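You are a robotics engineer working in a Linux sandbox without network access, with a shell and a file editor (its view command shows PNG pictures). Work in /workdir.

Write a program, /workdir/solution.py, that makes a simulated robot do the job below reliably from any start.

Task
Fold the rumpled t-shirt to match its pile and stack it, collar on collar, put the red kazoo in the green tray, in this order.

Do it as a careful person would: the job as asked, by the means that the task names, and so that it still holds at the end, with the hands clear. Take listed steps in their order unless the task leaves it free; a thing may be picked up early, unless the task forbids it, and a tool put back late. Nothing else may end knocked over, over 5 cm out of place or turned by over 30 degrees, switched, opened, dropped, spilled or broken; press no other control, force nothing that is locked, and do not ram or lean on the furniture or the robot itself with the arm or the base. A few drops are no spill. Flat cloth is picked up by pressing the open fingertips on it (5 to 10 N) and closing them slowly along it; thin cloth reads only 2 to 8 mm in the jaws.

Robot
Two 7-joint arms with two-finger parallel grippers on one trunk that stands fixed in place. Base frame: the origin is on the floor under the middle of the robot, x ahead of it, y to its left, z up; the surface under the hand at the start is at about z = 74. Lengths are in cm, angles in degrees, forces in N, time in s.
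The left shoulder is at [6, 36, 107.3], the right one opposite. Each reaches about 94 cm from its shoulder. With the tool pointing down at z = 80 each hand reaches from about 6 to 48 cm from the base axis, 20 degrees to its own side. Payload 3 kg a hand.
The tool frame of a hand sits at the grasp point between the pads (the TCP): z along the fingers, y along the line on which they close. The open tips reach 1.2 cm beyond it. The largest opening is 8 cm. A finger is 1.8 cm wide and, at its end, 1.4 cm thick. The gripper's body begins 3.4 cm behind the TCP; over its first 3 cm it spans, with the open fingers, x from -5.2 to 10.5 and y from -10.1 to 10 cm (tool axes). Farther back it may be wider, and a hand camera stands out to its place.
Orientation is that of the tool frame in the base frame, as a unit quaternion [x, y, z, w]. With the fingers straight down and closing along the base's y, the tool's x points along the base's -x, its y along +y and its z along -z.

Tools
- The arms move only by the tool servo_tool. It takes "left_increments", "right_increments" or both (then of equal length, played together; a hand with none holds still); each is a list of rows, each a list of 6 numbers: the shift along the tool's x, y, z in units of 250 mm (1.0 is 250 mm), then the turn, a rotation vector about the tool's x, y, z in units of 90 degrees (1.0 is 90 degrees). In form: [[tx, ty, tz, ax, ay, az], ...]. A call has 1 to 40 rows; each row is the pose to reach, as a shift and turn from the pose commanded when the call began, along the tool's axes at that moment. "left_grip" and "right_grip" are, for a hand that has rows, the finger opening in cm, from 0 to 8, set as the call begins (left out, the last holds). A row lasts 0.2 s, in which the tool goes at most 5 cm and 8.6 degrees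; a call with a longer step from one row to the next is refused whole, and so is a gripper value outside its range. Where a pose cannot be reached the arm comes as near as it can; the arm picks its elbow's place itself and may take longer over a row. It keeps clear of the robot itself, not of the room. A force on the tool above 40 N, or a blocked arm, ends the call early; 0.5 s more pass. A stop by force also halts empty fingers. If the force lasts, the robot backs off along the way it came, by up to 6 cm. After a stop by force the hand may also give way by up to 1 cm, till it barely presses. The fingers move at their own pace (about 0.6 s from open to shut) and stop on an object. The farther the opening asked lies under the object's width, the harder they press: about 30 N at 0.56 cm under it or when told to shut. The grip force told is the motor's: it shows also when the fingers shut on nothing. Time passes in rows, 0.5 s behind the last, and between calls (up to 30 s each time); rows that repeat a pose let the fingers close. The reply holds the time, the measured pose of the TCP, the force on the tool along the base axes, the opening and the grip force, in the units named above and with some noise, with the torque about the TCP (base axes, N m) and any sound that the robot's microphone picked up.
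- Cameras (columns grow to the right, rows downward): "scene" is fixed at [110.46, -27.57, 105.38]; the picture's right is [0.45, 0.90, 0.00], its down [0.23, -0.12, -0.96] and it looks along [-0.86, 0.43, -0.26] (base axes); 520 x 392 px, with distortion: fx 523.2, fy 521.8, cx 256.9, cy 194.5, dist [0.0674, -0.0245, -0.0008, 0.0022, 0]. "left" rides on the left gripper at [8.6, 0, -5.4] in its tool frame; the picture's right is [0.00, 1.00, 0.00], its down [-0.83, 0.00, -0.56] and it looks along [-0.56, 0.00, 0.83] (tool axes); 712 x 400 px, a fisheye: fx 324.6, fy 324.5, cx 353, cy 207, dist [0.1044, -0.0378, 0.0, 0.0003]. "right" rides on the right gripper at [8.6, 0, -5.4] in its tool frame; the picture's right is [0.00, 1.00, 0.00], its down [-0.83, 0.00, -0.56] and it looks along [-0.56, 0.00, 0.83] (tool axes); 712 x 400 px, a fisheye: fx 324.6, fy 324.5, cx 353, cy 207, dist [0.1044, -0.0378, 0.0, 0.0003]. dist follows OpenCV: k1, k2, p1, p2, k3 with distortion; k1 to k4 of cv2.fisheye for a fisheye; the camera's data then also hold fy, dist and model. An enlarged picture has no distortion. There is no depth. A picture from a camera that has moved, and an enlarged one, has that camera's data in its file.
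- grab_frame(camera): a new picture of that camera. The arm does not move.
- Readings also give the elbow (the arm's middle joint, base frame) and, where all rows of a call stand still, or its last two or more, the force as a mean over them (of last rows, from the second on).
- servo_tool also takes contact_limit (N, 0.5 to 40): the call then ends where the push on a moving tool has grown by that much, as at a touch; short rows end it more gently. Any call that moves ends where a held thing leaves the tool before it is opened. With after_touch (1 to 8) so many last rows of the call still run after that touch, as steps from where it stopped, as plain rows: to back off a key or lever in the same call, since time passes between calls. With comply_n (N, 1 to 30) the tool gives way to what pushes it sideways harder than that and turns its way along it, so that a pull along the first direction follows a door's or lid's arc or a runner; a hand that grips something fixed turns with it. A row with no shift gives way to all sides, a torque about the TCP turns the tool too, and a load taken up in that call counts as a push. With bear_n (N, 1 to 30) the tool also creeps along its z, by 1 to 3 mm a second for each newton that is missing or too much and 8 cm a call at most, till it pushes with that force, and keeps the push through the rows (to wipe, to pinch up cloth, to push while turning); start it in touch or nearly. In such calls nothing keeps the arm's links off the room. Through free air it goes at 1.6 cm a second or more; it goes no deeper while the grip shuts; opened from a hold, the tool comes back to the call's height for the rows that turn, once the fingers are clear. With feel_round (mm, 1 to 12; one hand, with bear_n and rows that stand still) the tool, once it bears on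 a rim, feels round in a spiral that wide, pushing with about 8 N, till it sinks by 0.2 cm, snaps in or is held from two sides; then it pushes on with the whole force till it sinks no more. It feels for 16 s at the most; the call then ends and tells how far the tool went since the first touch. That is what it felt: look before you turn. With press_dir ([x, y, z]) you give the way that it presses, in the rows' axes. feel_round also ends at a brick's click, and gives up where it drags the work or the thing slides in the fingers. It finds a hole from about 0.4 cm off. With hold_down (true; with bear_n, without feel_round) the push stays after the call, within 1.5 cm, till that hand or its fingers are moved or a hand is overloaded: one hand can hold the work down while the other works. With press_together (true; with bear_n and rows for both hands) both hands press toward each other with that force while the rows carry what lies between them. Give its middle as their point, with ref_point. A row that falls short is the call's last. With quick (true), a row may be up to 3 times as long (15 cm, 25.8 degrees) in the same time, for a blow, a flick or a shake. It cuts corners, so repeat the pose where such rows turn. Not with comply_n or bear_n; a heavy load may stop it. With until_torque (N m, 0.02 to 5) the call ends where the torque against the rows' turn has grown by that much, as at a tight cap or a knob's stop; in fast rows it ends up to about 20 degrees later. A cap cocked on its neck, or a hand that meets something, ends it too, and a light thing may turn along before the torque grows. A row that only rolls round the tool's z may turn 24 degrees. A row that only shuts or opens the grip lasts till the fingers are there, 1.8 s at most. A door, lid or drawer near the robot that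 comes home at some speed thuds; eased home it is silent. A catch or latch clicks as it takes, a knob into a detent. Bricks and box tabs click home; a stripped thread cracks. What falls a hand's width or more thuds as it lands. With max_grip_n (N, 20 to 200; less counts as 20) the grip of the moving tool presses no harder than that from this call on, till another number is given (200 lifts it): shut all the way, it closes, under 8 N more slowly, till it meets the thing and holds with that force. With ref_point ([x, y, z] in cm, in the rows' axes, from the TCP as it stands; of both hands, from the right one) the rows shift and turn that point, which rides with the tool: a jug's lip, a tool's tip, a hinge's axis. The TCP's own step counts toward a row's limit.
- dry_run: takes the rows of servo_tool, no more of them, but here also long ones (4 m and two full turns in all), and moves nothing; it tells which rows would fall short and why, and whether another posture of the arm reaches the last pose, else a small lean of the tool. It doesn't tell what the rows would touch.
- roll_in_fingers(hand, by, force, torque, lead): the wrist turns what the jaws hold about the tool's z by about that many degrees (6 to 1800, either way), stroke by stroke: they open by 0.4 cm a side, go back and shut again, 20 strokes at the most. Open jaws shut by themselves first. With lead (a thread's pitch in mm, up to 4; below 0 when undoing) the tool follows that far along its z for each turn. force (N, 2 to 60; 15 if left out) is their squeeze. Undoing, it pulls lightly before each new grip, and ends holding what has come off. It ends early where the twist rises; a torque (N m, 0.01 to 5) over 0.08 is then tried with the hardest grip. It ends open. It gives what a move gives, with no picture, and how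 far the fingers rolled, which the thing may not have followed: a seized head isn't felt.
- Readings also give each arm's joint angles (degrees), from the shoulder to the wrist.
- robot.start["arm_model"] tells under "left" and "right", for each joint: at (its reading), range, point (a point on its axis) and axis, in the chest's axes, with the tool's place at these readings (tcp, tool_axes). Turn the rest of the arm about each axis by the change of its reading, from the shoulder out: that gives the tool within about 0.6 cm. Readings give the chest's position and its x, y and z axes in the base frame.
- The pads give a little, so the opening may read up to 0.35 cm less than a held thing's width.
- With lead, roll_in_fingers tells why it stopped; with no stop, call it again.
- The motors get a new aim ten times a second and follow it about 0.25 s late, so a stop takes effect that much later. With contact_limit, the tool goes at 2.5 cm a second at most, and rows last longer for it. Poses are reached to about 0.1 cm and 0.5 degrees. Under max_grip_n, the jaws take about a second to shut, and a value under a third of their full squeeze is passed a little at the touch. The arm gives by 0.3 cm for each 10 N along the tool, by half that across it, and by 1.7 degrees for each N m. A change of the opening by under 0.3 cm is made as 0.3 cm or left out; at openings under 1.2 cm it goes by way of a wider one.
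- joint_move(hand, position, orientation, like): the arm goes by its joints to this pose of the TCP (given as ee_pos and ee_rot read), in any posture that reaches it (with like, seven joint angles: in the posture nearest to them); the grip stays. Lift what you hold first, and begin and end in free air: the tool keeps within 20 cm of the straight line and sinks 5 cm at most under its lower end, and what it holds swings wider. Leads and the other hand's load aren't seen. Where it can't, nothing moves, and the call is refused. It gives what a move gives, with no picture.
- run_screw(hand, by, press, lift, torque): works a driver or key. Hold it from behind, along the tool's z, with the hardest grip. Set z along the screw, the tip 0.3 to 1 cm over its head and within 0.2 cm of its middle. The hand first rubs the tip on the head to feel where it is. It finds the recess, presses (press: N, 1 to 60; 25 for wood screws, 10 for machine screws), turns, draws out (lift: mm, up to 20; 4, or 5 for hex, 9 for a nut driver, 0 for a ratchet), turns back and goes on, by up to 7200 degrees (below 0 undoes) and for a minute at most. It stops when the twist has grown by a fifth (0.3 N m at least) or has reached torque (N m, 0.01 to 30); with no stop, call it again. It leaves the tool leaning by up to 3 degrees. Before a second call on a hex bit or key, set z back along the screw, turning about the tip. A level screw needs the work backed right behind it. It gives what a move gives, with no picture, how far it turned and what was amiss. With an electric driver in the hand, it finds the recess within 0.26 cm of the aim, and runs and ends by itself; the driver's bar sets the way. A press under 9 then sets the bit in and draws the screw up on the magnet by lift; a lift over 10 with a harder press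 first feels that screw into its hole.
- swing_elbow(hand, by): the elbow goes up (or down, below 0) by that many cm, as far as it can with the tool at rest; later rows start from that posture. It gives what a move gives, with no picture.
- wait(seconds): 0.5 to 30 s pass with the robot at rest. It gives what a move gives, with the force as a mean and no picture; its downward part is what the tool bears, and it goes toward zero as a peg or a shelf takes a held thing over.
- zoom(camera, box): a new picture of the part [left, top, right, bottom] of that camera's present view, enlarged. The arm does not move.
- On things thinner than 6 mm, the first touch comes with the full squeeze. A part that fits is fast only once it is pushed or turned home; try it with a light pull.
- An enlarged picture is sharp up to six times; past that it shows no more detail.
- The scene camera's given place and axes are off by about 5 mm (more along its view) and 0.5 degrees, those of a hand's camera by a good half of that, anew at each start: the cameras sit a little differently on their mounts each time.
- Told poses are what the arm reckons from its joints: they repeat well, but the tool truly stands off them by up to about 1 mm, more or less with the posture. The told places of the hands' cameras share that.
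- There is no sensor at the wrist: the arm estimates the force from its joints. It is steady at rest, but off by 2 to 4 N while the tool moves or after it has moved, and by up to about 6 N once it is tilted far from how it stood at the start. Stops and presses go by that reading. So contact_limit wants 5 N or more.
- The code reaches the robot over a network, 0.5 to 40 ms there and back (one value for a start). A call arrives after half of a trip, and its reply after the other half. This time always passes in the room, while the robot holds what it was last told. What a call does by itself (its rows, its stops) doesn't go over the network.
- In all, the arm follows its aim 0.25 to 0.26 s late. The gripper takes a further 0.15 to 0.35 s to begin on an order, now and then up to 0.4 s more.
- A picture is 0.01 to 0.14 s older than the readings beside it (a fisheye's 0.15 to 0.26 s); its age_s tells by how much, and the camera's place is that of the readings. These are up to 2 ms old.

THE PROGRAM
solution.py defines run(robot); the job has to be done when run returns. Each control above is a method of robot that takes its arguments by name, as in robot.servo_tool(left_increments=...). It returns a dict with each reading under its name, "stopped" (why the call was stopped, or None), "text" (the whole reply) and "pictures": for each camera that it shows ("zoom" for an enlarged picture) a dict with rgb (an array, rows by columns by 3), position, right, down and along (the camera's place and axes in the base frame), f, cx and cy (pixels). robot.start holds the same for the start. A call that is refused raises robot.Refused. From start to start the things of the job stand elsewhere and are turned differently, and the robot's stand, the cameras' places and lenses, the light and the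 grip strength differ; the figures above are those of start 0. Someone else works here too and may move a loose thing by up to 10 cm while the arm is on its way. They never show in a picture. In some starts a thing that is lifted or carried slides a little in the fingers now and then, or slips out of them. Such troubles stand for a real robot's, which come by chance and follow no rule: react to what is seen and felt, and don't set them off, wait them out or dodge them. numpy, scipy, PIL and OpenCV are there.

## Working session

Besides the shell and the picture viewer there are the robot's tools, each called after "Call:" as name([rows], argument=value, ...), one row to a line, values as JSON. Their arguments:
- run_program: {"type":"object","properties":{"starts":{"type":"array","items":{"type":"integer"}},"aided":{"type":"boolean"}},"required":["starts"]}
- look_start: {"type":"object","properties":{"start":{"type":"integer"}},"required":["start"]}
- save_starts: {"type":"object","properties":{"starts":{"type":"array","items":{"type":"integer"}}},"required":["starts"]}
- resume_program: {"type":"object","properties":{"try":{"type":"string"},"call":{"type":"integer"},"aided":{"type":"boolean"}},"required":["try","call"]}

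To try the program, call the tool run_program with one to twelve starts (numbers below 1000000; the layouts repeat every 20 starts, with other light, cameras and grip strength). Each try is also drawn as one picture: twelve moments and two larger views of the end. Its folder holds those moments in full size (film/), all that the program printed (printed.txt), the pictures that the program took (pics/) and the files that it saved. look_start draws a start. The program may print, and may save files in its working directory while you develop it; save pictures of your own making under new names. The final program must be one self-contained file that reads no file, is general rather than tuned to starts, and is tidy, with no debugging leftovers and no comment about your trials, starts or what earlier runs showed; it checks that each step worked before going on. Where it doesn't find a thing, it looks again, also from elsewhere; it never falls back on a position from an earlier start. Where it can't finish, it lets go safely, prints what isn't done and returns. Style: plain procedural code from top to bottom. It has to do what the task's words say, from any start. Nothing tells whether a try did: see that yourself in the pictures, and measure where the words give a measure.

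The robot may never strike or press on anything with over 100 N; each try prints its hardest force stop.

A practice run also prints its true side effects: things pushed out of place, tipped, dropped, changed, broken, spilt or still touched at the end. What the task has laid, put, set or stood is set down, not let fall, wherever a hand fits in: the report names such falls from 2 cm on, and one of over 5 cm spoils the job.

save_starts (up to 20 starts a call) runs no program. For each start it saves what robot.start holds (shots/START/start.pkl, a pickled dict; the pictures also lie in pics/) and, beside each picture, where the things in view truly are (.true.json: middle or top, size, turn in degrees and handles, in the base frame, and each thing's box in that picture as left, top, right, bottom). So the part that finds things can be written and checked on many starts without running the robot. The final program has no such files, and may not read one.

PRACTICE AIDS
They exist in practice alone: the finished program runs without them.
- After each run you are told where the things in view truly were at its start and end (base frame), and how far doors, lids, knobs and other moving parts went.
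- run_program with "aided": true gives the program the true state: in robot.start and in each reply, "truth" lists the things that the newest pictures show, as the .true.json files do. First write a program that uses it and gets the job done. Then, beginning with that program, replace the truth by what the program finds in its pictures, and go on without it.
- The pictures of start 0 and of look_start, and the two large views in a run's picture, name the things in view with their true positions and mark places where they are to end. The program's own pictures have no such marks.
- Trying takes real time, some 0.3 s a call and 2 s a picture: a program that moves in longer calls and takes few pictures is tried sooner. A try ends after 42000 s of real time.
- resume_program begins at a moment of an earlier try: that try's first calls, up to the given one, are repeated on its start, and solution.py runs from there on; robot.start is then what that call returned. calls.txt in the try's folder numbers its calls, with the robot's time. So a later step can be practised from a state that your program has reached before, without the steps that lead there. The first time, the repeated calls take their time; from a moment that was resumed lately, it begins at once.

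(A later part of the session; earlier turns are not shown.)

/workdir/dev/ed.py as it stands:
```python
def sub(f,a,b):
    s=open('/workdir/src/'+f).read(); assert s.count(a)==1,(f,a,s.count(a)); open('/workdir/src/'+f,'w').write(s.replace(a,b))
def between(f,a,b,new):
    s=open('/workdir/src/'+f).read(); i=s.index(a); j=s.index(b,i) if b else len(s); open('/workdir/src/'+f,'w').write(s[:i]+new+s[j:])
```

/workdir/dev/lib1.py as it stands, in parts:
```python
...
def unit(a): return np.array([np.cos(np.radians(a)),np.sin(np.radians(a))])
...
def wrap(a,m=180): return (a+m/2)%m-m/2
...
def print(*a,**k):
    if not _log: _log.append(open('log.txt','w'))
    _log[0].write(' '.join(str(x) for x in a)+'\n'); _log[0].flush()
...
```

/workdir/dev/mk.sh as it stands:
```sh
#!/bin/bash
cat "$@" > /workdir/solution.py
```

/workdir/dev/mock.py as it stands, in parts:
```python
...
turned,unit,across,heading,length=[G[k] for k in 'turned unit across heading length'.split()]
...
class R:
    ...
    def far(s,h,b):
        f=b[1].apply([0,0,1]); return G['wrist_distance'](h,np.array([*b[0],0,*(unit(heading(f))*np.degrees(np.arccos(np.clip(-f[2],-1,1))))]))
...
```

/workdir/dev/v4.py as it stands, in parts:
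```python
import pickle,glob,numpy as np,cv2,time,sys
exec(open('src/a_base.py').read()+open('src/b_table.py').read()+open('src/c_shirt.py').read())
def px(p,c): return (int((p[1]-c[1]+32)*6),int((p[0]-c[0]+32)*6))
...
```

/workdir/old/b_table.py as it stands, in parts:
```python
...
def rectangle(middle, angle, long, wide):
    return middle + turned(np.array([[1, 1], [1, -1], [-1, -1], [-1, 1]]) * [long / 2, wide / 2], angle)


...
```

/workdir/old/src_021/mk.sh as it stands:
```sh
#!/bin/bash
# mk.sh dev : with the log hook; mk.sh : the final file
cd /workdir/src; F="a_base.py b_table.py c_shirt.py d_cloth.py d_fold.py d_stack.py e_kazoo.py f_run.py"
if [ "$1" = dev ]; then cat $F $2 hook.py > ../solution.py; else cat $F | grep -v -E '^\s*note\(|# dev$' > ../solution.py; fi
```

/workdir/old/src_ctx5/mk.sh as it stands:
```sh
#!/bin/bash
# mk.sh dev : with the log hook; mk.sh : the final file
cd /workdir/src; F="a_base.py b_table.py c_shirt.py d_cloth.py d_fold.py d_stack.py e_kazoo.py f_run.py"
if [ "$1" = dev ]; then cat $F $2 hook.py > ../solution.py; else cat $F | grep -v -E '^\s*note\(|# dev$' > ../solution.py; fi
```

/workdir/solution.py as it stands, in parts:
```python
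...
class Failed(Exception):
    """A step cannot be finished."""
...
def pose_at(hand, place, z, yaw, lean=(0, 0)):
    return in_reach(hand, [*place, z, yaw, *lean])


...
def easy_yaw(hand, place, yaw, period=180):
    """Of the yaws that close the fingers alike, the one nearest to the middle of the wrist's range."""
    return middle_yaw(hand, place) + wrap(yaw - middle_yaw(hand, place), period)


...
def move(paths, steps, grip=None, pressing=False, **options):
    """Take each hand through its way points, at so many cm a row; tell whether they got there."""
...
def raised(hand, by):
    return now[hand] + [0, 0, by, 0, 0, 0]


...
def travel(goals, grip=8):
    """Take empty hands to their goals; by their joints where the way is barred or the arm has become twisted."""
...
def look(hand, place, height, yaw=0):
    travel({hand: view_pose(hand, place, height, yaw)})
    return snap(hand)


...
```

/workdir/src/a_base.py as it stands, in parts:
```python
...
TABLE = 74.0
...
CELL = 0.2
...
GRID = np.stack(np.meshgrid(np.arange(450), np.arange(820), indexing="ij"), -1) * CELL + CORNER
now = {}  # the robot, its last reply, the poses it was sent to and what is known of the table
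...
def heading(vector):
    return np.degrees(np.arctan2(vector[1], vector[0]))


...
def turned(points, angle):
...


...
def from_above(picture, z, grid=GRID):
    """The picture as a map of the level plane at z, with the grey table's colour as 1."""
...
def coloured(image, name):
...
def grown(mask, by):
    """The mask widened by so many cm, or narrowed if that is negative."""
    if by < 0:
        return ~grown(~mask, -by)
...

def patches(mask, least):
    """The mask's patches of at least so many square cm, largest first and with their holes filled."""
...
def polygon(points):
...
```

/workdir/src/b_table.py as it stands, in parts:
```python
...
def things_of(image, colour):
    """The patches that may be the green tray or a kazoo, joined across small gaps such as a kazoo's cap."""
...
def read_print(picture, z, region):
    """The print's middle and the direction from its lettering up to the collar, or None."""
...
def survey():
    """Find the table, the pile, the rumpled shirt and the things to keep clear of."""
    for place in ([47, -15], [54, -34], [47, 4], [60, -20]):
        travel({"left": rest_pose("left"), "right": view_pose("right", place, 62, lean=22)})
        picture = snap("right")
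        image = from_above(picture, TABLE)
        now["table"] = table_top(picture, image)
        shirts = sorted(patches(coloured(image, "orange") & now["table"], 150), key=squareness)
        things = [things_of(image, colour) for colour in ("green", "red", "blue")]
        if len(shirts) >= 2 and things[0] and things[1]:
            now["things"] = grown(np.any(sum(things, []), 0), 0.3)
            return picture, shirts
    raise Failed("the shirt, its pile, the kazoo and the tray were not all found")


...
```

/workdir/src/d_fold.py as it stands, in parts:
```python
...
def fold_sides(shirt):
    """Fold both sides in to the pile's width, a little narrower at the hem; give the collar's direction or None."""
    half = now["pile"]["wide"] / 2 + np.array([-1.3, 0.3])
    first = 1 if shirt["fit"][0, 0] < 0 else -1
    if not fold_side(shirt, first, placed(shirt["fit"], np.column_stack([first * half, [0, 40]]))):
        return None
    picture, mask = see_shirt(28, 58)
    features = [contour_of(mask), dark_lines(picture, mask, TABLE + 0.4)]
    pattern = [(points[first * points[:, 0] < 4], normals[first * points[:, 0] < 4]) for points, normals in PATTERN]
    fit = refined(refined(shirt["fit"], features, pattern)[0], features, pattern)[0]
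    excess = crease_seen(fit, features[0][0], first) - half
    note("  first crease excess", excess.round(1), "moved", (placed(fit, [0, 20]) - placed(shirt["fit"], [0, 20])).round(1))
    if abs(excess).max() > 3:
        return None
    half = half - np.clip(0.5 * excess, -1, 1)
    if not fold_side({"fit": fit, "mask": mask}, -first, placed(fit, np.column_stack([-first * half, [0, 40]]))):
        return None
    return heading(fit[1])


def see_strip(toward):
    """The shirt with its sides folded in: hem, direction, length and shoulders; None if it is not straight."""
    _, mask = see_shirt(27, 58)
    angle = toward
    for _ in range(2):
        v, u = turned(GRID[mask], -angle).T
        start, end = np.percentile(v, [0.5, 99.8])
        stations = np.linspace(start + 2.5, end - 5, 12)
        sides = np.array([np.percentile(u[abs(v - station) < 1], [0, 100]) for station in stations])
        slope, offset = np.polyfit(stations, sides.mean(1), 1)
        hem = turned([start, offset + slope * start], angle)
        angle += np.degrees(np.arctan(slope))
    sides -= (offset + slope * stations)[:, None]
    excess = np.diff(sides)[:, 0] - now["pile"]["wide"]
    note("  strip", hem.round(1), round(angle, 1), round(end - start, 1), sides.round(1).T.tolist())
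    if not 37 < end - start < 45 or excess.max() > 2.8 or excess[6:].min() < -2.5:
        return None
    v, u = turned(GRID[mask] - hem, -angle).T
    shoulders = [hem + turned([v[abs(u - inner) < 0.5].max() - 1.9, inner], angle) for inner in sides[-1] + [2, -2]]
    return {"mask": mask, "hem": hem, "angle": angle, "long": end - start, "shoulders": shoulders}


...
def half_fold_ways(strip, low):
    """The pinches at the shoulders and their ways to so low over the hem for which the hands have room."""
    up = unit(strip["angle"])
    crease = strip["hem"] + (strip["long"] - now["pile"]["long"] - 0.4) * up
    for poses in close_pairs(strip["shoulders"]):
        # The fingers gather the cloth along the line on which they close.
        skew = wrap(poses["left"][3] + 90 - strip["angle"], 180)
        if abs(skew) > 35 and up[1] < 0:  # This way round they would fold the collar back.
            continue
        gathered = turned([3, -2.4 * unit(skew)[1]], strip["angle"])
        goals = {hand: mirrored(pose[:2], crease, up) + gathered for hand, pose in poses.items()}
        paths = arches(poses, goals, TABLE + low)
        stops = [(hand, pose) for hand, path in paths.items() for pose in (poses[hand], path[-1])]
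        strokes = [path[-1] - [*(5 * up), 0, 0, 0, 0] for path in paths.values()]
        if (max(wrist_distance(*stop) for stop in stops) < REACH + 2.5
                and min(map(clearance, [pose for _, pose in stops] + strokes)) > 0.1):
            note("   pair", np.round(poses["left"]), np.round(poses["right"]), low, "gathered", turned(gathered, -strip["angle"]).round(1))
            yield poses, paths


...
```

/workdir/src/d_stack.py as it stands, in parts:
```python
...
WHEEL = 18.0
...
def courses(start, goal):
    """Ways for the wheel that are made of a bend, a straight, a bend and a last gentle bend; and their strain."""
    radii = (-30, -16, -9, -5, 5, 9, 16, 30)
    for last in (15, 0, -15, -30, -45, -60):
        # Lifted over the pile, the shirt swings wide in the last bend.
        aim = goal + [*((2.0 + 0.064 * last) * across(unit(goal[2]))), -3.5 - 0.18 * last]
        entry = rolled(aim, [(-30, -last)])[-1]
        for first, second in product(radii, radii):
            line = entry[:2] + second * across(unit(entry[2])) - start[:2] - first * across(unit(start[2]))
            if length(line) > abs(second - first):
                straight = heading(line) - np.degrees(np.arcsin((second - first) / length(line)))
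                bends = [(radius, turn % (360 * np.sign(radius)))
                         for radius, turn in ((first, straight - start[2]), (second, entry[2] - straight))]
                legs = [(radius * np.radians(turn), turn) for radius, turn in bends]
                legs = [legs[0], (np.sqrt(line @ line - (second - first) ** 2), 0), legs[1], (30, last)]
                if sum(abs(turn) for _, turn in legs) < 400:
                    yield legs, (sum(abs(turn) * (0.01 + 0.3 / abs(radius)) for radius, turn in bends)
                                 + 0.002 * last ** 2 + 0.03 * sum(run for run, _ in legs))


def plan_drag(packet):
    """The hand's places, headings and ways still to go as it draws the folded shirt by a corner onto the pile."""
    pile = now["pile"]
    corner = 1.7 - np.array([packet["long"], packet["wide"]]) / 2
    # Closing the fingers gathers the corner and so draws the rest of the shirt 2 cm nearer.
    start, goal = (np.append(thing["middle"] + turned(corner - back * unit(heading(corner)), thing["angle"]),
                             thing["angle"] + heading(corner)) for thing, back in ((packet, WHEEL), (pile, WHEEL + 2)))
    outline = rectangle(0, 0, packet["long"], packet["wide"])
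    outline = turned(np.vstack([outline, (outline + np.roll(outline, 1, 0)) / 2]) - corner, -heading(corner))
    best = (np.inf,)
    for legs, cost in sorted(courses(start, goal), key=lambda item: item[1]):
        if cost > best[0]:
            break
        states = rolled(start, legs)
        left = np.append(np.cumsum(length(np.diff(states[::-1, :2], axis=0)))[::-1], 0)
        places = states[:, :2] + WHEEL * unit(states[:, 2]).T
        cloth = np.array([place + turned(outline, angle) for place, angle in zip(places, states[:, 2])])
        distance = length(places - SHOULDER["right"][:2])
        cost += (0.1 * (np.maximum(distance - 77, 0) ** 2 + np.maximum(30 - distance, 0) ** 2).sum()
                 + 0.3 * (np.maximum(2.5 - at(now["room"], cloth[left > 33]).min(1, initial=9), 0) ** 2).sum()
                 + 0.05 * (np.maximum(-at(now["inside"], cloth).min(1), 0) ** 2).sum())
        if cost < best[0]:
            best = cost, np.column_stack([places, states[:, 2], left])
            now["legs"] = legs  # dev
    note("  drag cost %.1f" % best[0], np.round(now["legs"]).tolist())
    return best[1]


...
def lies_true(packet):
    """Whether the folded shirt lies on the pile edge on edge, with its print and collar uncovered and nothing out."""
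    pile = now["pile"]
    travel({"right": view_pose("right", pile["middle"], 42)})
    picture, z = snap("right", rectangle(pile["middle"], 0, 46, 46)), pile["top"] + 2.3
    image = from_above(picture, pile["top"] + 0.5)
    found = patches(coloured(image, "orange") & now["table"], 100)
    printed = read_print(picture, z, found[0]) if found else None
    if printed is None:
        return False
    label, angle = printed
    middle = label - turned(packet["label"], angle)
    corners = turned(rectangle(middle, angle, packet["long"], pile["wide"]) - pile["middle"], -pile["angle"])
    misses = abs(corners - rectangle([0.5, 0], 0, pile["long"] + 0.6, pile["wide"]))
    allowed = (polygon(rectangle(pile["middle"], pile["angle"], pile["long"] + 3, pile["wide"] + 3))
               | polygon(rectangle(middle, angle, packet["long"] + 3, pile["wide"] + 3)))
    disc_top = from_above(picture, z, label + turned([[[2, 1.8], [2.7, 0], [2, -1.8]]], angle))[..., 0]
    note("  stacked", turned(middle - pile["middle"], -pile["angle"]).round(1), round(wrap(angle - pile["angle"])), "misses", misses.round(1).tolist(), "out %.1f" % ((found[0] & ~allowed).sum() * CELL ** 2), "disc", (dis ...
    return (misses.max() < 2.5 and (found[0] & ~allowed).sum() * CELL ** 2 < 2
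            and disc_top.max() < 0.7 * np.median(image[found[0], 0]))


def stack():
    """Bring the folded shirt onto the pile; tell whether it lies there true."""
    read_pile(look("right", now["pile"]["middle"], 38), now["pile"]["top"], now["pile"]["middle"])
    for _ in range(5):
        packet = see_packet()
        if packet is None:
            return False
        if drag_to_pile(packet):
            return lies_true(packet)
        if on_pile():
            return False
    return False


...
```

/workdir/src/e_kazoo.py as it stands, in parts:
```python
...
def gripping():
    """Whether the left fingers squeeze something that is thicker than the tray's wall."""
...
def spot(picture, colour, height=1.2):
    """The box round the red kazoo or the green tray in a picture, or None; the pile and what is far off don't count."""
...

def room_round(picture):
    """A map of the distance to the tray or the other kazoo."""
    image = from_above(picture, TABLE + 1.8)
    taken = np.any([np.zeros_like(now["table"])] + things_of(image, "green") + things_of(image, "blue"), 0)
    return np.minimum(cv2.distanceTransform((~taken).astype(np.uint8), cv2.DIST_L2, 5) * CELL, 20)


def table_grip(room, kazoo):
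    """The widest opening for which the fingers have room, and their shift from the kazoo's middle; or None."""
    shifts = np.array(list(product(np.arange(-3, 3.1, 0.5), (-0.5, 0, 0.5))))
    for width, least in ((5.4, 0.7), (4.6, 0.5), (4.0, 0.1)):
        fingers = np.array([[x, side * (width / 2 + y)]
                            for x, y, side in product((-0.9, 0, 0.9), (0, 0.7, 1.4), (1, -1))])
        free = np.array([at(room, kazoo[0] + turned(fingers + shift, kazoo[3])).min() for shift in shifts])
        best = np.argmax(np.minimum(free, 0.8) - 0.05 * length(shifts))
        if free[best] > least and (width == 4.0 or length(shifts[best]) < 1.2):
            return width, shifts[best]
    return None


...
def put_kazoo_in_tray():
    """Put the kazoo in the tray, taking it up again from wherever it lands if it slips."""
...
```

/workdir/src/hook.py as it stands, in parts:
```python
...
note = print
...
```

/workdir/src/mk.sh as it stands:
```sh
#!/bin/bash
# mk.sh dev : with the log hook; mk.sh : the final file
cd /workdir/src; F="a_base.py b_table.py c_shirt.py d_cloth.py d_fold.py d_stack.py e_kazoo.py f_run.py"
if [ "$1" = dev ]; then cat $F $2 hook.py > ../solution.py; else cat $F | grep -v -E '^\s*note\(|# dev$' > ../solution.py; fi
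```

```bash
cd /workdir; cp -r src old/src_023; cat > /tmp/e.py <<'EOF'
exec(open('/workdir/dev/ed.py').read())
sub('d_fold.py','np.array([-1.3, 0.3])','np.array([-1.4, -0.15])')
sub('d_fold.py','excess[6:].min() < -2.5','excess[6:].min() < -2.9')
sub('d_fold.py','''    shoulders = [hem + turned([v[abs(u - inner) < 0.5].max() - 1.9, inner], angle) for inner in sides[-1] + [2, -2]]
''','''    inners = sides[-1].mean() + np.array([-1, 1]) * max(np.ptp(sides[-1]) / 2 - 2, 7)
    shoulders = [hem + turned([v[abs(u - inner) < 0.5].max() - 1.9, inner], angle) for inner in inners]
''')
sub('d_fold.py','''        gathered = turned([3, -2.4 * unit(skew)[1]], strip["angle"])
''','''        # Drawn to the pile later, the lower half will lag a little to one side.
        gathered = turned([3, -2.4 * unit(skew)[1] - 0.4], strip["angle"])
''')
sub('d_stack.py','(2.0 + 0.064 * last)','(1.7 + 0.064 * last)')
sub('d_stack.py','''and so draws the rest of the shirt 2 cm nearer.''','''and so draws the rest of the shirt a little nearer.''')
sub('d_stack.py','''                             thing["angle"] + heading(corner)) for thing, back in ((packet, WHEEL), (pile, WHEEL + 2)))
''','''                             thing["angle"] + heading(corner))
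                   for thing, back in ((packet, WHEEL), (pile, WHEEL + 1.75)))
''')
between('d_stack.py','''    image = from_above(picture, pile["top"] + 0.5)''','def stack():','''    image = from_above(picture, pile["top"] + 1.5)
    found = patches(coloured(image, "orange") & now["table"], 100)
    printed = read_print(picture, z, found[0]) if found else None
    if printed is None:
        return False
    label, angle = printed
    middle = label - turned(packet["label"], angle)
    size = np.array([pile["long"] + 0.6, pile["wide"]])  # with the collar's tips
    spots = turned(GRID[found[0]] - pile["middle"], -pile["angle"]) - [0.3, 0]
    offset = turned(middle - pile["middle"], -pile["angle"]) - [0.5, 0]
    aligned = ((abs(spots) < size / 2 + 2.3).all() and (np.ptp(spots, axis=0) < size + 2.5).all()
               and abs(offset).max() < 2 and abs(wrap(angle - pile["angle"])) < 10)
    allowed = (polygon(rectangle(pile["middle"], pile["angle"], pile["long"] + 3, pile["wide"] + 3))
               | polygon(rectangle(middle, angle, packet["long"] + 3, pile["wide"] + 3)))
    disc_top = from_above(picture, z, label + turned([[[2, 1.8], [2.7, 0], [2, -1.8]]], angle))[..., 0]
    return (aligned and (found[0] & ~allowed).sum() * CELL ** 2 < 1
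            and disc_top.max() < 0.7 * np.median(image[found[0], 0]))


''')
sub('b_table.py','''            now["things"] = grown(np.any(sum(things, []), 0), 0.3)
''','''            now["things"] = grown(np.any(sum(things, []), 0), 0.3)
            now["blue kazoo"] = spot(picture, "blue")
''')
EOF
grep -n "def spot" -A9 src/e_kazoo.py; grep -n "spot(" src/*.py; cat src/f_run.py
```

```text
10:def spot(picture, colour, height=1.2):
11-    """The box round the red kazoo or the green tray in a picture, or None; the pile and what is far off don't count."""
12-    for patch in things_of(from_above(picture, TABLE + height), colour):
13-        middle = GRID[patch].mean(0)
14-        if at(now["off pile"], middle) > 2 and length(middle - picture["position"][:2]) < 45:
15-            return box(patch)
16-    return None
17-
18-
19-def see_kazoo_and_tray(near):
src/e_kazoo.py:10:def spot(picture, colour, height=1.2):
src/e_kazoo.py:23:        kazoo, tray = spot(picture, "red"), spot(picture, "green")
src/e_kazoo.py:45:        kazoo = spot(picture, "red", height)
src/e_kazoo.py:132:        before, tray = tray, spot(look("right", tray[0] - [0, 26], 44), "green") or tray


# ---------------------------------------------------------------- the job

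def fold_and_stack():
    """Spread the shirt, fold it and stack it; begin again from the spreading if a step goes wrong."""
    passes = iter(range(36))
    for _ in range(8):
        if on_pile():
            take_off_pile()
        toward = fold_sides(spread(passes))
        if toward is not None and fold_in_half(toward) and stack():
            return
        note("  AGAIN")
        put_down()
    raise Failed("the shirt could not be folded neatly onto its pile")


def run(robot):
    now.update(robot=robot, reply=robot.start)
    now.update({hand: measured(hand, 0) for hand in HANDS})
    to_do = ["fold the t-shirt and stack it on its pile", "put the red kazoo in the green tray"]
    try:
        find_pile(*survey())
        fold_and_stack()
        to_do.pop(0)
        put_kazoo_in_tray()
    except Exception as error:
        print(f"Stopped: {error}. Not done: {'; '.join(to_do)}.")
        with suppress(robot.Refused):
            put_down()
    with suppress(Failed, robot.Refused):
        travel({hand: rest_pose(hand) for hand in HANDS})
```

```bash
cd /workdir; sed -i 's|now\["blue kazoo"\] = spot(picture, "blue")|now["blue kazoos"] = [box(patch) for patch in things_of(from_above(picture, TABLE + 1.2), "blue")[:1]]|' /tmp/e.py; cat >> /tmp/e.py <<'EOF'
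sub('e_kazoo.py','"""The box round the red kazoo or the green tray in a picture, or None; the pile and what is far off don\'t count."""','"""The box round a kazoo or the tray in a picture, or None; the pile and what is far off don\'t count."""')
between('e_kazoo.py','def room_round(picture):','def table_grip','''def room_round(picture, colours=("green", "blue")):
    """A map of the distance to the tray or the other kazoo."""
    image = from_above(picture, TABLE + 1.8)
    taken = np.any(sum((things_of(image, colour) for colour in colours), [np.zeros_like(now["table"])]), 0)
    return np.minimum(cv2.distanceTransform((~taken).astype(np.uint8), cv2.DIST_L2, 5) * CELL, 20)


''')
sub('f_run.py','''    to_do = ["fold the t-shirt and stack it on its pile", "put the red kazoo in the green tray"]
''','''    to_do = ["fold the t-shirt and stack it on its pile", "put the red kazoo in the green tray",
             "see that the blue kazoo is in its place"]
''')
sub('f_run.py','''        put_kazoo_in_tray()
''','''        put_kazoo_in_tray()
        to_do.pop(0)
        for home in now["blue kazoos"]:
            put_back(home)
''')
EOF
python /tmp/e.py; sed -n '/^def pick_kazoo/,$p' src/e_kazoo.py
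```

```text
def pick_kazoo(kazoo, tray, on_rim):
    """Grip the kazoo across its body, on the table or on the rim; give its middle in the hand's axes, or None."""
    seen = hover_over(kazoo, 3.4 if on_rim else 1.2)
    if seen is None:
        return None
    picture, kazoo = seen
    grip = rim_grip(kazoo, tray) if on_rim else table_grip(room_round(picture), kazoo)
    note("  kazoo", kazoo, on_rim, grip)
    if grip:
        width, shift = grip
        low = pose_at("left", kazoo[0] + turned(shift, kazoo[3]), TABLE + (3.95 if on_rim else 1.65), kazoo[3])
        if move({"left": [low + [0, 0, 4.5, 0, 0, 0]]}, 3, grip=width):
            move({"left": [low]}, 0.4, contact_limit=8)
        if now["left"][2] < low[2] + 0.7:
            move({"left": [now["left"]] * 2}, 1, grip=0, max_grip_n=25)
            return np.array([-shift[0], 0]) if gripping() else None
    if not on_rim:
        slide_clear(picture, kazoo, tray)
    return None


def set_kazoo_down(held, tray):
    """Carry the kazoo low over the rim and lower it along the tray until it rests; follow a tray that was moved."""
    height = now["left"][2] + 5
    for _ in range(3):
        yaw = now["left"][3] + wrap(tray[3] - now["left"][3], 180)
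        if abs(yaw - middle_yaw("left", tray[0])) > 150:
            yaw = easy_yaw("left", tray[0], yaw)
        above = pose_at("left", tray[0] - turned(held, yaw), height, yaw)
        for pose in (raised("left", height - now["left"][2]), above):
            move({"left": [pose]}, 2)
            if not gripping():
                return
        move({"left": [raised("left", TABLE + 2.1 - now["left"][2])]}, 0.4, contact_limit=6)
        if now["left"][2] < TABLE + 3.0 or not gripping():
            return
        before, tray = tray, spot(look("right", tray[0] - [0, 26], 44), "green") or tray
        travel({"right": rest_pose("right")})
        if length(tray[0] - before[0]) < 2.5:
            return


def put_kazoo_in_tray():
    """Put the kazoo in the tray, taking it up again from wherever it lands if it slips."""
    near, on_rim = GRID[now["things"]].mean(0), False
    travel({"right": rest_pose("right")})
    for _ in range(10):
        kazoo, tray = see_kazoo_and_tray(near)
        note("  seen", np.round(kazoo[0], 1), np.round(kazoo[1:], 1), np.round(tray[0], 1), np.round(tray[1:], 1), off_tray(kazoo, tray, np.array([-0.5, 0, 0.5]) * kazoo[1]).round(1))
        near = tray[0]
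        if inside(kazoo, tray):
            return
        on_rim = not on_rim and off_tray(kazoo, tray, np.linspace(-0.45, 0.45, 9) * kazoo[1]).min() < -0.2
        held = pick_kazoo(kazoo, tray, on_rim)
        if held is not None:
            set_kazoo_down(held, tray)
        move({"left": [now["left"], raised("left", 1.5), raised("left", 8)]}, [1, 1.5, 3.5], grip=4.6)
    raise Failed("the red kazoo could not be put in the green tray")
```

```bash
cd /workdir; cat > /tmp/e2.py <<'EOF'
exec(open('/workdir/dev/ed.py').read())
sub('e_kazoo.py','def pick_kazoo(kazoo, tray, on_rim):','''def close_on(kazoo, height, width, shift):
    """Lower the open fingers round a kazoo and close them gently; tell whether they got down that far."""
    low = pose_at("left", kazoo[0] + turned(shift, kazoo[3]), TABLE + height, kazoo[3])
    if move({"left": [low + [0, 0, 4.5, 0, 0, 0]]}, 3, grip=width):
        move({"left": [low]}, 0.4, contact_limit=8)
    if now["left"][2] > low[2] + 0.7:
        return False
    move({"left": [now["left"]] * 2}, 1, grip=0, max_grip_n=25)
    return True


def release_kazoo():
    move({"left": [now["left"], raised("left", 1.5), raised("left", 8)]}, [1, 1.5, 3.5], grip=4.6)


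def pick_kazoo(kazoo, tray, on_rim):''')
between('e_kazoo.py','''    if grip:
        width, shift = grip''','''    if not on_rim:
        slide_clear''','''    if grip and close_on(kazoo, 3.95 if on_rim else 1.65, *grip):
        return -grip[1] * [1, 0] if gripping() else None
''')
sub('e_kazoo.py','''        move({"left": [now["left"], raised("left", 1.5), raised("left", 8)]}, [1, 1.5, 3.5], grip=4.6)
    raise Failed("the red kazoo could not be put in the green tray")
''','''        release_kazoo()
    raise Failed("the red kazoo could not be put in the green tray")


def put_back(home):
    """Slide the blue kazoo back to where it lay at first, if it has been brushed out of place."""
    for shift, height in (([0, 0], 34), ([0, 0], 34), ([0, -8], 42), ([-5, 5], 42), ([0, 0], 34)):
        picture = look("left", home[0] + shift, height)
        kazoo = spot(picture, "blue")
        if kazoo is None:
            continue
        turn = wrap(home[3] - kazoo[3], 180)
        note("  blue", kazoo, home, turn)
        if length(kazoo[0] - home[0]) < 3 and abs(turn) < 18:
            return
        yaw = easy_yaw("left", kazoo[0], kazoo[3] + turn / 2) - turn / 2
        kazoo = (*kazoo[:3], yaw)
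        grip = table_grip(room_round(picture, ["green"]), kazoo)
        if grip:
            travel({"left": pose_at("left", kazoo[0], TABLE + 12, yaw)}, 4)
            if close_on(kazoo, 1.65, *grip) and gripping():
                place = home[0] + grip[1][0] * unit(yaw + turn)
                move({"left": [pose_at("left", place, TABLE + 1.75, yaw + turn)]}, 0.7)
            release_kazoo()
    raise Failed("the blue kazoo could not be put back")
''')
EOF
python /tmp/e2.py; cat > src/t_blue.py <<'EOF'


def fold_and_stack():
    rng = np.random.default_rng(now["id"])
    home = now["blue kazoos"][0]
    now["blue kazoos"] = [(home[0] + [rng.uniform(1, 4), rng.uniform(-4, 3)], home[1], home[2], home[3] + rng.choice([-1, 1]) * rng.uniform(25, 60)), home]
    print("HOMES", now["blue kazoos"])
EOF
src/mk.sh; awk 'length>120' solution.py; python -m pyflakes solution.py 2>/dev/null; python dev/mock.py 0 2>&1 | tail -5;  src/mk.sh dev t_blue.py
```

```text
SHIFT [54.3 -9.4] [53.4 -4.2] -62
FOLD [ 37.3 -15.8] [71.1  6.1]
DRAG True [ 51.8 -48.3] [51.6, -49.2]
kazoo at [36.9 21.5 76.1] 92 tray {'name': 'green tray', 'centre': [36.9, 21.5, 75.2], 'size': [16.0, 11.0, 2.5], 'yaw': -88.0, 'tilt': 0, 'foot_top_z': [74.0, 76.5]}
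T 156.3 pics 17
```

Call:
run_program(starts=[1,3,8,9,12,14], aided=true)

```text
start 1: the program ran to its end; ended at 64 s after 39 calls; force stops 0; side effects: none; picture: runs/024_start1/film.png
truly, at the start (base frame, cm): orange t-shirt middle [52.5, -18.2, 76.7], its own corners (two of the hem, then the upper outer ends) [[51.8, -19.0, 74.1], [57.2, -16.9, 74.1], [61.0, -15.5, 74.2], [43.8, -21.3, 74.1]], the middle of its top edge [62.8, -20.9, 74.3], 24% lying open; red kazoo middle [51.0, 24.7, 75.3], turned -112.0 degrees; green tray top [37.0, 21.3, 74.5], turned -69.0 degrees; blue kazoo middle [59.9, 18.5, 75.3], turned -98.0 degrees; green tray middle [37.0, 21.3, 75.2], turned -69.0 degrees
truly, at the end (base frame, cm): orange t-shirt middle [52.5, -18.2, 76.7], its own corners (two of the hem, then the upper outer ends) [[51.8, -19.0, 74.1], [57.2, -16.9, 74.1], [61.0, -15.5, 74.2], [43.8, -21.3, 74.1]], the middle of its top edge [62.8, -20.9, 74.3], 24% lying open; red kazoo middle [36.8, 22.0, 75.8], turned -71.0 degrees; green tray top [37.0, 21.3, 74.5], turned -69.0 degrees; folded orange t-shirt middle [45.9, -57.4, 77.9], turned -116.0 degrees; green tray middle [37.0, 21.3, 75.2], turned -69.0 degrees; folded orange t-shirt middle [46.2, -58.2, 75.8], turned -118.0 degrees; shirt board middle [46.4, -58.0, 74.4], turned -117.0 degrees; blue kazoo middle [59.4, 17.6, 75.3], turned -100.0 degrees

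start 3: the program ran to its end; ended at 68 s after 39 calls; force stops 0; side effects: none; picture: runs/024_start3/film.png
truly, at the start (base frame, cm): orange t-shirt middle [60.0, -7.9, 76.8], its own corners (two of the hem, then the upper outer ends) [[66.3, -9.8, 74.2], [63.5, -1.1, 74.2], [60.5, 1.7, 74.1], [64.3, -16.2, 74.1]], the middle of its top edge [50.1, -5.7, 74.2], 20% lying open; red kazoo middle [57.5, 30.3, 75.3], turned -99.0 degrees; green tray top [43.8, 30.3, 74.5], turned -85.0 degrees; green tray middle [43.8, 30.3, 75.2], turned -85.0 degrees; blue kazoo middle [64.6, 28.7, 75.3], turned -100.0 degrees; folded orange t-shirt middle [56.6, -37.3, 77.9], turned -86.0 degrees; folded orange t-shirt middle [57.2, -37.8, 75.8], turned -89.0 degrees; shirt board middle [57.3, -37.6, 74.4], turned -88.0 degrees
truly, at the end (base frame, cm): orange t-shirt middle [60.0, -7.9, 76.8], its own corners (two of the hem, then the upper outer ends) [[66.3, -9.8, 74.2], [63.5, -1.1, 74.2], [60.5, 1.7, 74.1], [64.3, -16.2, 74.1]], the middle of its top edge [50.1, -5.7, 74.2], 20% lying open; red kazoo middle [43.7, 30.3, 75.8], turned -86.0 degrees; green tray top [43.8, 30.3, 74.5], turned -85.0 degrees; green tray middle [43.8, 30.3, 75.2], turned -85.0 degrees; folded orange t-shirt middle [56.6, -37.3, 77.9], turned -86.0 degrees; folded orange t-shirt middle [57.2, -37.8, 75.8], turned -89.0 degrees; shirt board middle [57.3, -37.6, 74.4], turned -88.0 degrees; blue kazoo middle [64.4, 28.4, 75.3], turned -101.0 degrees

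start 8: the program ran to its end; ended at 66 s after 39 calls; force stops 0; side effects: none; picture: runs/024_start8/film.png
truly, at the start (base frame, cm): orange t-shirt middle [53.6, -14.1, 76.7], its own corners (two of the hem, then the upper outer ends) [[53.8, -15.2, 74.1], [55.5, -9.6, 74.1], [56.8, -5.8, 74.2], [50.7, -22.9, 74.1]], the middle of its top edge [62.2, -7.7, 74.3], 25% lying open; red kazoo middle [50.8, 24.4, 75.3], turned -91.0 degrees; green tray top [40.1, 20.9, 74.5], turned -105.0 degrees; blue kazoo middle [58.1, 25.7, 75.3], turned -94.0 degrees; green tray middle [40.1, 20.9, 75.2], turned -105.0 degrees; folded orange t-shirt middle [47.4, -45.1, 77.9], turned -113.0 degrees; folded orange t-shirt middle [47.7, -45.8, 75.8], turned -115.0 degrees; shirt board middle [47.9, -45.7, 74.4], turned -114.0 degrees
truly, at the end (base frame, cm): orange t-shirt middle [53.6, -14.1, 76.7], its own corners (two of the hem, then the upper outer ends) [[53.8, -15.2, 74.1], [55.5, -9.6, 74.1], [56.8, -5.8, 74.2], [50.7, -22.9, 74.1]], the middle of its top edge [62.2, -7.7, 74.3], 25% lying open; red kazoo middle [40.3, 21.4, 75.8], turned -104.0 degrees; green tray top [40.1, 20.9, 74.5], turned -105.0 degrees; folded orange t-shirt middle [47.4, -45.1, 77.9], turned -113.0 degrees; folded orange t-shirt middle [47.7, -45.8, 75.8], turned -115.0 degrees; shirt board middle [47.9, -45.7, 74.4], turned -114.0 degrees; green tray middle [40.1, 20.9, 75.2], turned -105.0 degrees; blue kazoo middle [57.5, 25.6, 75.3], turned -93.0 degrees

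start 9: the program ran to its end; ended at 67 s after 39 calls; force stops 0; side effects: none; picture: runs/024_start9/film.png
truly, at the start (base frame, cm): orange t-shirt middle [50.2, -6.3, 76.7], its own corners (two of the hem, then the upper outer ends) [[50.5, -5.3, 74.1], [46.2, -9.2, 74.1], [43.2, -11.9, 74.2], [57.1, -0.2, 74.1]], the middle of its top edge [39.5, -7.5, 74.3], 24% lying open; red kazoo middle [44.9, 26.8, 75.3], turned -70.0 degrees; green tray top [32.0, 22.8, 74.5], turned -71.0 degrees; blue kazoo middle [54.5, 28.2, 75.3], turned -83.0 degrees; folded orange t-shirt middle [42.3, -36.2, 77.9], turned -72.0 degrees; folded orange t-shirt middle [43.0, -36.5, 75.8], turned -74.0 degrees; shirt board middle [43.0, -36.3, 74.4], turned -73.0 degrees; yellow mailer left inner wall middle [66.5, 43.6, 64.3], turned to 0.0 degrees (shut 90.0, open 0.0); green tray middle [32.0, 22.8, 75.2], turned -71.0 degrees
truly, at the end (base frame, cm): orange t-shirt middle [50.2, -6.3, 76.7], its own corners (two of the hem, then the upper outer ends) [[50.5, -5.3, 74.1], [46.2, -9.2, 74.1], [43.2, -11.9, 74.2], [57.1, -0.2, 74.1]], the middle of its top edge [39.5, -7.5, 74.3], 24% lying open; red kazoo middle [31.6, 22.9, 75.8], turned -72.0 degrees; green tray top [32.1, 22.8, 74.5], turned -71.0 degrees; folded orange t-shirt middle [42.3, -36.2, 77.9], turned -72.0 degrees; folded orange t-shirt middle [43.0, -36.5, 75.8], turned -74.0 degrees; shirt board middle [43.0, -36.3, 74.4], turned -73.0 degrees; blue kazoo middle [53.9, 27.8, 75.3], turned -85.0 degrees; green tray middle [32.1, 22.8, 75.2], turned -71.0 degrees
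truly, parts that move: yellow mailer left inner wall turns from 90 (shut) to 0 (open) degrees: 0 at the start, 0 to 0 on the way, 0 at the end

start 12: the program ran to its end; ended at 65 s after 39 calls; force stops 0; side effects: none; picture: runs/024_start12/film.png
truly, at the start (base frame, cm): orange t-shirt middle [53.0, -12.2, 76.8], its own corners (two of the hem, then the upper outer ends) [[46.6, -10.8, 74.2], [50.1, -19.3, 74.2], [53.3, -21.8, 74.1], [48.0, -4.3, 74.1]], the middle of its top edge [63.1, -13.5, 74.2], 20% lying open; red kazoo middle [49.2, 29.0, 75.3], turned -106.0 degrees; green tray top [36.6, 25.6, 74.5], turned -90.0 degrees; blue kazoo middle [58.7, 22.9, 75.3], turned -81.0 degrees; green tray middle [36.6, 25.6, 75.2], turned -90.0 degrees; folded orange t-shirt middle [46.7, -53.0, 77.9], turned -122.0 degrees; folded orange t-shirt middle [46.9, -53.8, 75.8], turned -125.0 degrees; shirt board middle [47.1, -53.6, 74.4], turned -124.0 degrees
truly, at the end (base frame, cm): orange t-shirt middle [53.0, -12.2, 76.8], its own corners (two of the hem, then the upper outer ends) [[46.6, -10.8, 74.2], [50.1, -19.3, 74.2], [53.3, -21.8, 74.1], [48.0, -4.3, 74.1]], the middle of its top edge [63.1, -13.5, 74.2], 20% lying open; red kazoo middle [36.6, 26.2, 75.8], turned -88.0 degrees; green tray top [36.6, 25.6, 74.5], turned -90.0 degrees; folded orange t-shirt middle [46.7, -53.0, 77.9], turned -122.0 degrees; green tray middle [36.6, 25.6, 75.2], turned -90.0 degrees; folded orange t-shirt middle [46.9, -53.8, 75.8], turned -125.0 degrees; shirt board middle [47.1, -53.6, 74.4], turned -124.0 degrees; blue kazoo middle [58.0, 22.6, 75.3], turned -85.0 degrees

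start 14: the program ran to its end; ended at 66 s after 39 calls; force stops 0; side effects: none; picture: runs/024_start14/film.png
truly, at the start (base frame, cm): orange t-shirt middle [53.1, -6.9, 76.8], its own corners (two of the hem, then the upper outer ends) [[47.1, -4.2, 74.2], [48.7, -13.3, 74.2], [51.3, -16.4, 74.1], [49.9, 1.8, 74.1]], the middle of its top edge [62.6, -10.5, 74.2], 20% lying open; red kazoo middle [48.7, 33.0, 75.3], turned -45.0 degrees; green tray top [36.2, 29.8, 74.5], turned -85.0 degrees; blue kazoo middle [59.2, 30.7, 75.3], turned -96.0 degrees; green tray middle [36.2, 29.8, 75.2], turned -85.0 degrees; folded orange t-shirt middle [46.9, -37.7, 77.9], turned -83.0 degrees; folded orange t-shirt middle [47.6, -38.2, 75.8], turned -86.0 degrees; shirt board middle [47.6, -38.0, 74.4], turned -84.0 degrees
truly, at the end (base frame, cm): orange t-shirt middle [53.1, -6.9, 76.8], its own corners (two of the hem, then the upper outer ends) [[47.1, -4.2, 74.2], [48.7, -13.3, 74.2], [51.3, -16.4, 74.1], [49.9, 1.8, 74.1]], the middle of its top edge [62.6, -10.5, 74.2], 20% lying open; red kazoo middle [36.2, 29.9, 75.8], turned -87.0 degrees; green tray top [36.2, 29.8, 74.5], turned -85.0 degrees; folded orange t-shirt middle [46.9, -37.7, 77.9], turned -83.0 degrees; folded orange t-shirt middle [47.6, -38.2, 75.8], turned -86.0 degrees; shirt board middle [47.6, -38.0, 74.4], turned -84.0 degrees; green tray middle [36.2, 29.8, 75.2], turned -85.0 degrees; blue kazoo middle [59.6, 30.1, 75.3], turned -95.0 degrees
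```

```bash
cd /workdir; for s in 1 3 8 9 12 14; do grep -E "HOMES|  blue|Stopped|STOP" runs/024_start$s/log.txt | sed 's/np.float64//g; s/array//g' | cut -c1-260 | sed -E 's/([0-9]\.[0-9])[0-9]+/\1/g'; echo; done; src/mk.sh; awk 'length>120' solution.py; diff old/final_023.py solution.py
```

```text
HOMES [(([62.0, 20.5]), 11.6, 2.3, (22.3)), (([59.5 , 17.9]), 11.6, 2.3, 80.5)]
  blue (([60.1, 18.7]), 11.1, 2.2, 84.2) (([62.0, 20.5]), 11.6, 2.3, (22.3)) -61.9
  blue (([62.0 , 20.6]), 11.2, 2.4, 25.3) (([62.0, 20.5]), 11.6, 2.3, (22.3)) -3.0
  blue (([62.0, 20.7]), 11.3, 2.3, 23.1) (([59.5 , 17.9]), 11.6, 2.3, 80.5) 57.3
  blue (([59.7 , 18.2]), 10.4, 2.3, 81.8) (([59.5 , 17.9]), 11.6, 2.3, 80.5) -1.3

HOMES [(([65.5, 26.0]), 11.8, 2.3, (33.3)), (([64.3, 28.4]), 11.8, 2.3, 78.6)]
[15] t24.7 n12 real13 cpu0.0 set_kazoo_down<put_kazoo_in_tray l[43.8,30.1,76.1] e[0.0,-0.0,0.0] F[-2.1,0.3,-0.4] g2.2/25.9 J[6,19,2,156,-5,5,-72] E[24,34,134] ["stopped in row 12 (left hand): the force on the tool changed by as much as was asked; the commande
  blue (([64.6, 28.6 ]), 11.2, 2.3, 78.6) (([65.5, 26.0]), 11.8, 2.3, (33.3)) -45.3
  blue (([65.6, 25.8]), 11.3, 2.3, 33.6) (([65.5, 26.0]), 11.8, 2.3, (33.3)) -0.3
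  blue (([65.6, 25.8]), 11.2, 2.3, 33.6) (([64.3, 28.4]), 11.8, 2.3, 78.6) 45.0
  blue (([64.4, 28.5]), 10.7, 2.3, 80.5) (([64.3, 28.4]), 11.8, 2.3, 78.6) -1.8

HOMES [(([59.5 , 28.6]), 11.8, 2.2, (34.7)), (([57.5, 25.6]), 11.8, 2.2, 87.3)]
  blue (([58.2, 26.0]), 10.9, 2.2, 90.0) (([59.5 , 28.6]), 11.8, 2.2, (34.7)) -55.2
  blue (([59.2, 28.6]), 11.1, 2.3, 36.8) (([59.5 , 28.6]), 11.8, 2.2, (34.7)) -2.0
  blue (([59.2, 28.5]), 11.1, 2.3, 36.8) (([57.5, 25.6]), 11.8, 2.2, 87.3) 50.5
  blue (([57.6, 26.2]), 10.3, 2.2, 90.0) (([57.5, 25.6]), 11.8, 2.2, 87.3) -2.6

HOMES [(([57.5, 25.9]), 11.9, 2.3, (43.4)), (([53.9, 27.9]), 11.9, 2.3, 95.7)]
[15] t24.5 n12 real12 cpu0.0 set_kazoo_down<put_kazoo_in_tray l[31.7,23.0,76.4] e[0.0,0.0,0.3] F[-0.3,0.6,1.4] g2.1/20.9 J[19,12,4,168,-11,7,-37] E[20,31,136] ["stopped in row 12 (left hand): the force on the tool changed by as much as was asked; the commande
  blue (([54.2, 28.4]), 11.2, 2.3, 96.3) (([57.5, 25.9]), 11.9, 2.3, (43.4)) -52.8
  blue (([57.4, 25.8]), 11.1, 2.1, 45.0) (([57.5, 25.9]), 11.9, 2.3, (43.4)) -1.5
  blue (([57.3, 25.8]), 11.0, 2.2, 45.0) (([53.9, 27.9]), 11.9, 2.3, 95.7) 50.7
  blue (([53.5, 29.1]), 8.8, 2.2, 92.2) (([53.9, 27.9]), 11.9, 2.3, 95.7) 3.4

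HOMES [(([59.7, 25.3 ]), 11.5, 2.4, (64.4)), (([58.0, 22.7 ]), 11.5, 2.4, 95.7)]
  blue (([58.4, 23.8]), 9.2, 2.2, 97.1) (([59.7, 25.3 ]), 11.5, 2.4, (64.4)) -32.6
  blue (([59.3, 24.7]), 10.8, 2.2, 63.4) (([59.7, 25.3 ]), 11.5, 2.4, (64.4)) 1.0
  blue (([59.3, 24.5]), 10.8, 2.3, 63.4) (([58.0, 22.7 ]), 11.5, 2.4, 95.7) 32.2
  blue (([57.8, 23.3]), 9.6, 2.0, 92.2) (([58.0, 22.7 ]), 11.5, 2.4, 95.7) 3.4

HOMES [(([62.9 , 28.6]), 11.9, 2.2, (29.7)), (([59.4, 30.1]), 11.9, 2.2, 84.8)]
[15] t23.3 n12 real13 cpu0.0 set_kazoo_down<put_kazoo_in_tray l[36.2,29.6,76.1] e[-0.0,-0.0,0.0] F[0.8,-1.0,1.8] g2.3/22.9 J[9,15,-2,168,-16,-1,-62] E[22,34,136] ["stopped in row 12 (left hand): the force on the tool changed by as much as was asked; the comman
  blue (([59.2, 30.6]), 11.2, 2.3, 83.6) (([62.9 , 28.6]), 11.9, 2.2, (29.7)) -53.9
  blue (([63.0, 28.5]), 11.2, 2.4, 30.9) (([62.9 , 28.6]), 11.9, 2.2, (29.7)) -1.2
  blue (([63.0, 28.6]), 11.2, 2.4, 26.5) (([59.4, 30.1]), 11.9, 2.2, 84.8) 58.2
  blue (([59.8, 30.1 ]), 10.8, 2.2, 87.3) (([59.4, 30.1]), 11.9, 2.2, 84.8) -2.5

380a381
>             now["blue kazoos"] = [box(patch) for patch in things_of(from_above(picture, TABLE + 1.2), "blue")[:1]]
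1023c1024
<     half = now["pile"]["wide"] / 2 + np.array([-1.3, 0.3])
---
>     half = now["pile"]["wide"] / 2 + np.array([-1.4, -0.15])
1054c1055
<     if not 37 < end - start < 45 or excess.max() > 2.8 or excess[6:].min() < -2.5:
---
>     if not 37 < end - start < 45 or excess.max() > 2.8 or excess[6:].min() < -2.9:
1057c1058,1059
<     shoulders = [hem + turned([v[abs(u - inner) < 0.5].max() - 1.9, inner], angle) for inner in sides[-1] + [2, -2]]
---
>     inners = sides[-1].mean() + np.array([-1, 1]) * max(np.ptp(sides[-1]) / 2 - 2, 7)
>     shoulders = [hem + turned([v[abs(u - inner) < 0.5].max() - 1.9, inner], angle) for inner in inners]
1107c1109,1110
<         gathered = turned([3, -2.4 * unit(skew)[1]], strip["angle"])
---
>         # Drawn to the pile later, the lower half will lag a little to one side.
>         gathered = turned([3, -2.4 * unit(skew)[1] - 0.4], strip["angle"])
1225c1228
<         aim = goal + [*((2.0 + 0.064 * last) * across(unit(goal[2]))), -3.5 - 0.18 * last]
---
>         aim = goal + [*((1.7 + 0.064 * last) * across(unit(goal[2]))), -3.5 - 0.18 * last]
1244c1247
<     # Closing the fingers gathers the corner and so draws the rest of the shirt 2 cm nearer.
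---
>     # Closing the fingers gathers the corner and so draws the rest of the shirt a little nearer.
1246c1249,1250
<                              thing["angle"] + heading(corner)) for thing, back in ((packet, WHEEL), (pile, WHEEL + 2)))
---
>                              thing["angle"] + heading(corner))
>                    for thing, back in ((packet, WHEEL), (pile, WHEEL + 1.75)))
1302c1306
<     image = from_above(picture, pile["top"] + 0.5)
---
>     image = from_above(picture, pile["top"] + 1.5)
1309,1310c1313,1317
<     corners = turned(rectangle(middle, angle, packet["long"], pile["wide"]) - pile["middle"], -pile["angle"])
<     misses = abs(corners - rectangle([0.5, 0], 0, pile["long"] + 0.6, pile["wide"]))
---
>     size = np.array([pile["long"] + 0.6, pile["wide"]])  # with the collar's tips
>     spots = turned(GRID[found[0]] - pile["middle"], -pile["angle"]) - [0.3, 0]
>     offset = turned(middle - pile["middle"], -pile["angle"]) - [0.5, 0]
>     aligned = ((abs(spots) < size / 2 + 2.3).all() and (np.ptp(spots, axis=0) < size + 2.5).all()
>                and abs(offset).max() < 2 and abs(wrap(angle - pile["angle"])) < 10)
1314c1321
<     return (misses.max() < 2.5 and (found[0] & ~allowed).sum() * CELL ** 2 < 2
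---
>     return (aligned and (found[0] & ~allowed).sum() * CELL ** 2 < 1
1359c1366
<     """The box round the red kazoo or the green tray in a picture, or None; the pile and what is far off don't count."""
---
>     """The box round a kazoo or the tray in a picture, or None; the pile and what is far off don't count."""
1401c1408
< def room_round(picture):
---
> def room_round(picture, colours=("green", "blue")):
1404c1411
<     taken = np.any([np.zeros_like(now["table"])] + things_of(image, "green") + things_of(image, "blue"), 0)
---
>     taken = np.any(sum((things_of(image, colour) for colour in colours), [np.zeros_like(now["table"])]), 0)
1443a1451,1465
> def close_on(kazoo, height, width, shift):
>     """Lower the open fingers round a kazoo and close them gently; tell whether they got down that far."""
>     low = pose_at("left", kazoo[0] + turned(shift, kazoo[3]), TABLE + height, kazoo[3])
>     if move({"left": [low + [0, 0, 4.5, 0, 0, 0]]}, 3, grip=width):
>         move({"left": [low]}, 0.4, contact_limit=8)
>     if now["left"][2] > low[2] + 0.7:
>         return False
>     move({"left": [now["left"]] * 2}, 1, grip=0, max_grip_n=25)
>     return True
> 
> 
> def release_kazoo():
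>     move({"left": [now["left"], raised("left", 1.5), raised("left", 8)]}, [1, 1.5, 3.5], grip=4.6)
> 
> 
1451,1458c1473,1474
<     if grip:
<         width, shift = grip
<         low = pose_at("left", kazoo[0] + turned(shift, kazoo[3]), TABLE + (3.95 if on_rim else 1.65), kazoo[3])
<         if move({"left": [low + [0, 0, 4.5, 0, 0, 0]]}, 3, grip=width):
<             move({"left": [low]}, 0.4, contact_limit=8)
<         if now["left"][2] < low[2] + 0.7:
<             move({"left": [now["left"]] * 2}, 1, grip=0, max_grip_n=25)
<             return np.array([-shift[0], 0]) if gripping() else None
---
>     if grip and close_on(kazoo, 3.95 if on_rim else 1.65, *grip):
>         return -grip[1] * [1, 0] if gripping() else None
1498c1514
<         move({"left": [now["left"], raised("left", 1.5), raised("left", 8)]}, [1, 1.5, 3.5], grip=4.6)
---
>         release_kazoo()
1501a1518,1539
> def put_back(home):
>     """Slide the blue kazoo back to where it lay at first, if it has been brushed out of place."""
>     for shift, height in (([0, 0], 34), ([0, 0], 34), ([0, -8], 42), ([-5, 5], 42), ([0, 0], 34)):
>         picture = look("left", home[0] + shift, height)
>         kazoo = spot(picture, "blue")
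>         if kazoo is None:
>             continue
>         turn = wrap(home[3] - kazoo[3], 180)
>         if length(kazoo[0] - home[0]) < 3 and abs(turn) < 18:
>             return
>         yaw = easy_yaw("left", kazoo[0], kazoo[3] + turn / 2) - turn / 2
>         kazoo = (*kazoo[:3], yaw)
>         grip = table_grip(room_round(picture, ["green"]), kazoo)
>         if grip:
>             travel({"left": pose_at("left", kazoo[0], TABLE + 12, yaw)}, 4)
>             if close_on(kazoo, 1.65, *grip) and gripping():
>                 place = home[0] + grip[1][0] * unit(yaw + turn)
>                 move({"left": [pose_at("left", place, TABLE + 1.75, yaw + turn)]}, 0.7)
>             release_kazoo()
>     raise Failed("the blue kazoo could not be put back")
> 
> 
1520c1558,1559
<     to_do = ["fold the t-shirt and stack it on its pile", "put the red kazoo in the green tray"]
---
>     to_do = ["fold the t-shirt and stack it on its pile", "put the red kazoo in the green tray",
>              "see that the blue kazoo is in its place"]
1525a1565,1567
>         to_do.pop(0)
>         for home in now["blue kazoos"]:
>             put_back(home)
```

```bash
cd /workdir; cp solution.py old/final_025.py; python dev/mock.py 9 2>&1 | tail -3; python dev/mock.py 7 2>&1 | tail -3; grep -c "note(" solution.py; grep -n "development" solution.py
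```

```text
DRAG True [ 42.5 -35.8] [42.3, -36.2]
kazoo at [32.  22.8 76.1] 109 tray {'name': 'green tray', 'centre': [32.0, 22.8, 75.2], 'size': [16.0, 11.0, 2.5], 'yaw': -71.0, 'tilt': 0, 'foot_top_z': [74.0, 76.5]}
T 145.5 pics 19
DRAG True [ 47.4 -49.3] [46.6, -49.6]
Stopped: the shirt could not be folded neatly onto its pile. Not done: fold the t-shirt and stack it on its pile; put the red kazoo in the green tray; see that the blue kazoo is in its place.
T 1034.5 pics 84
0
```

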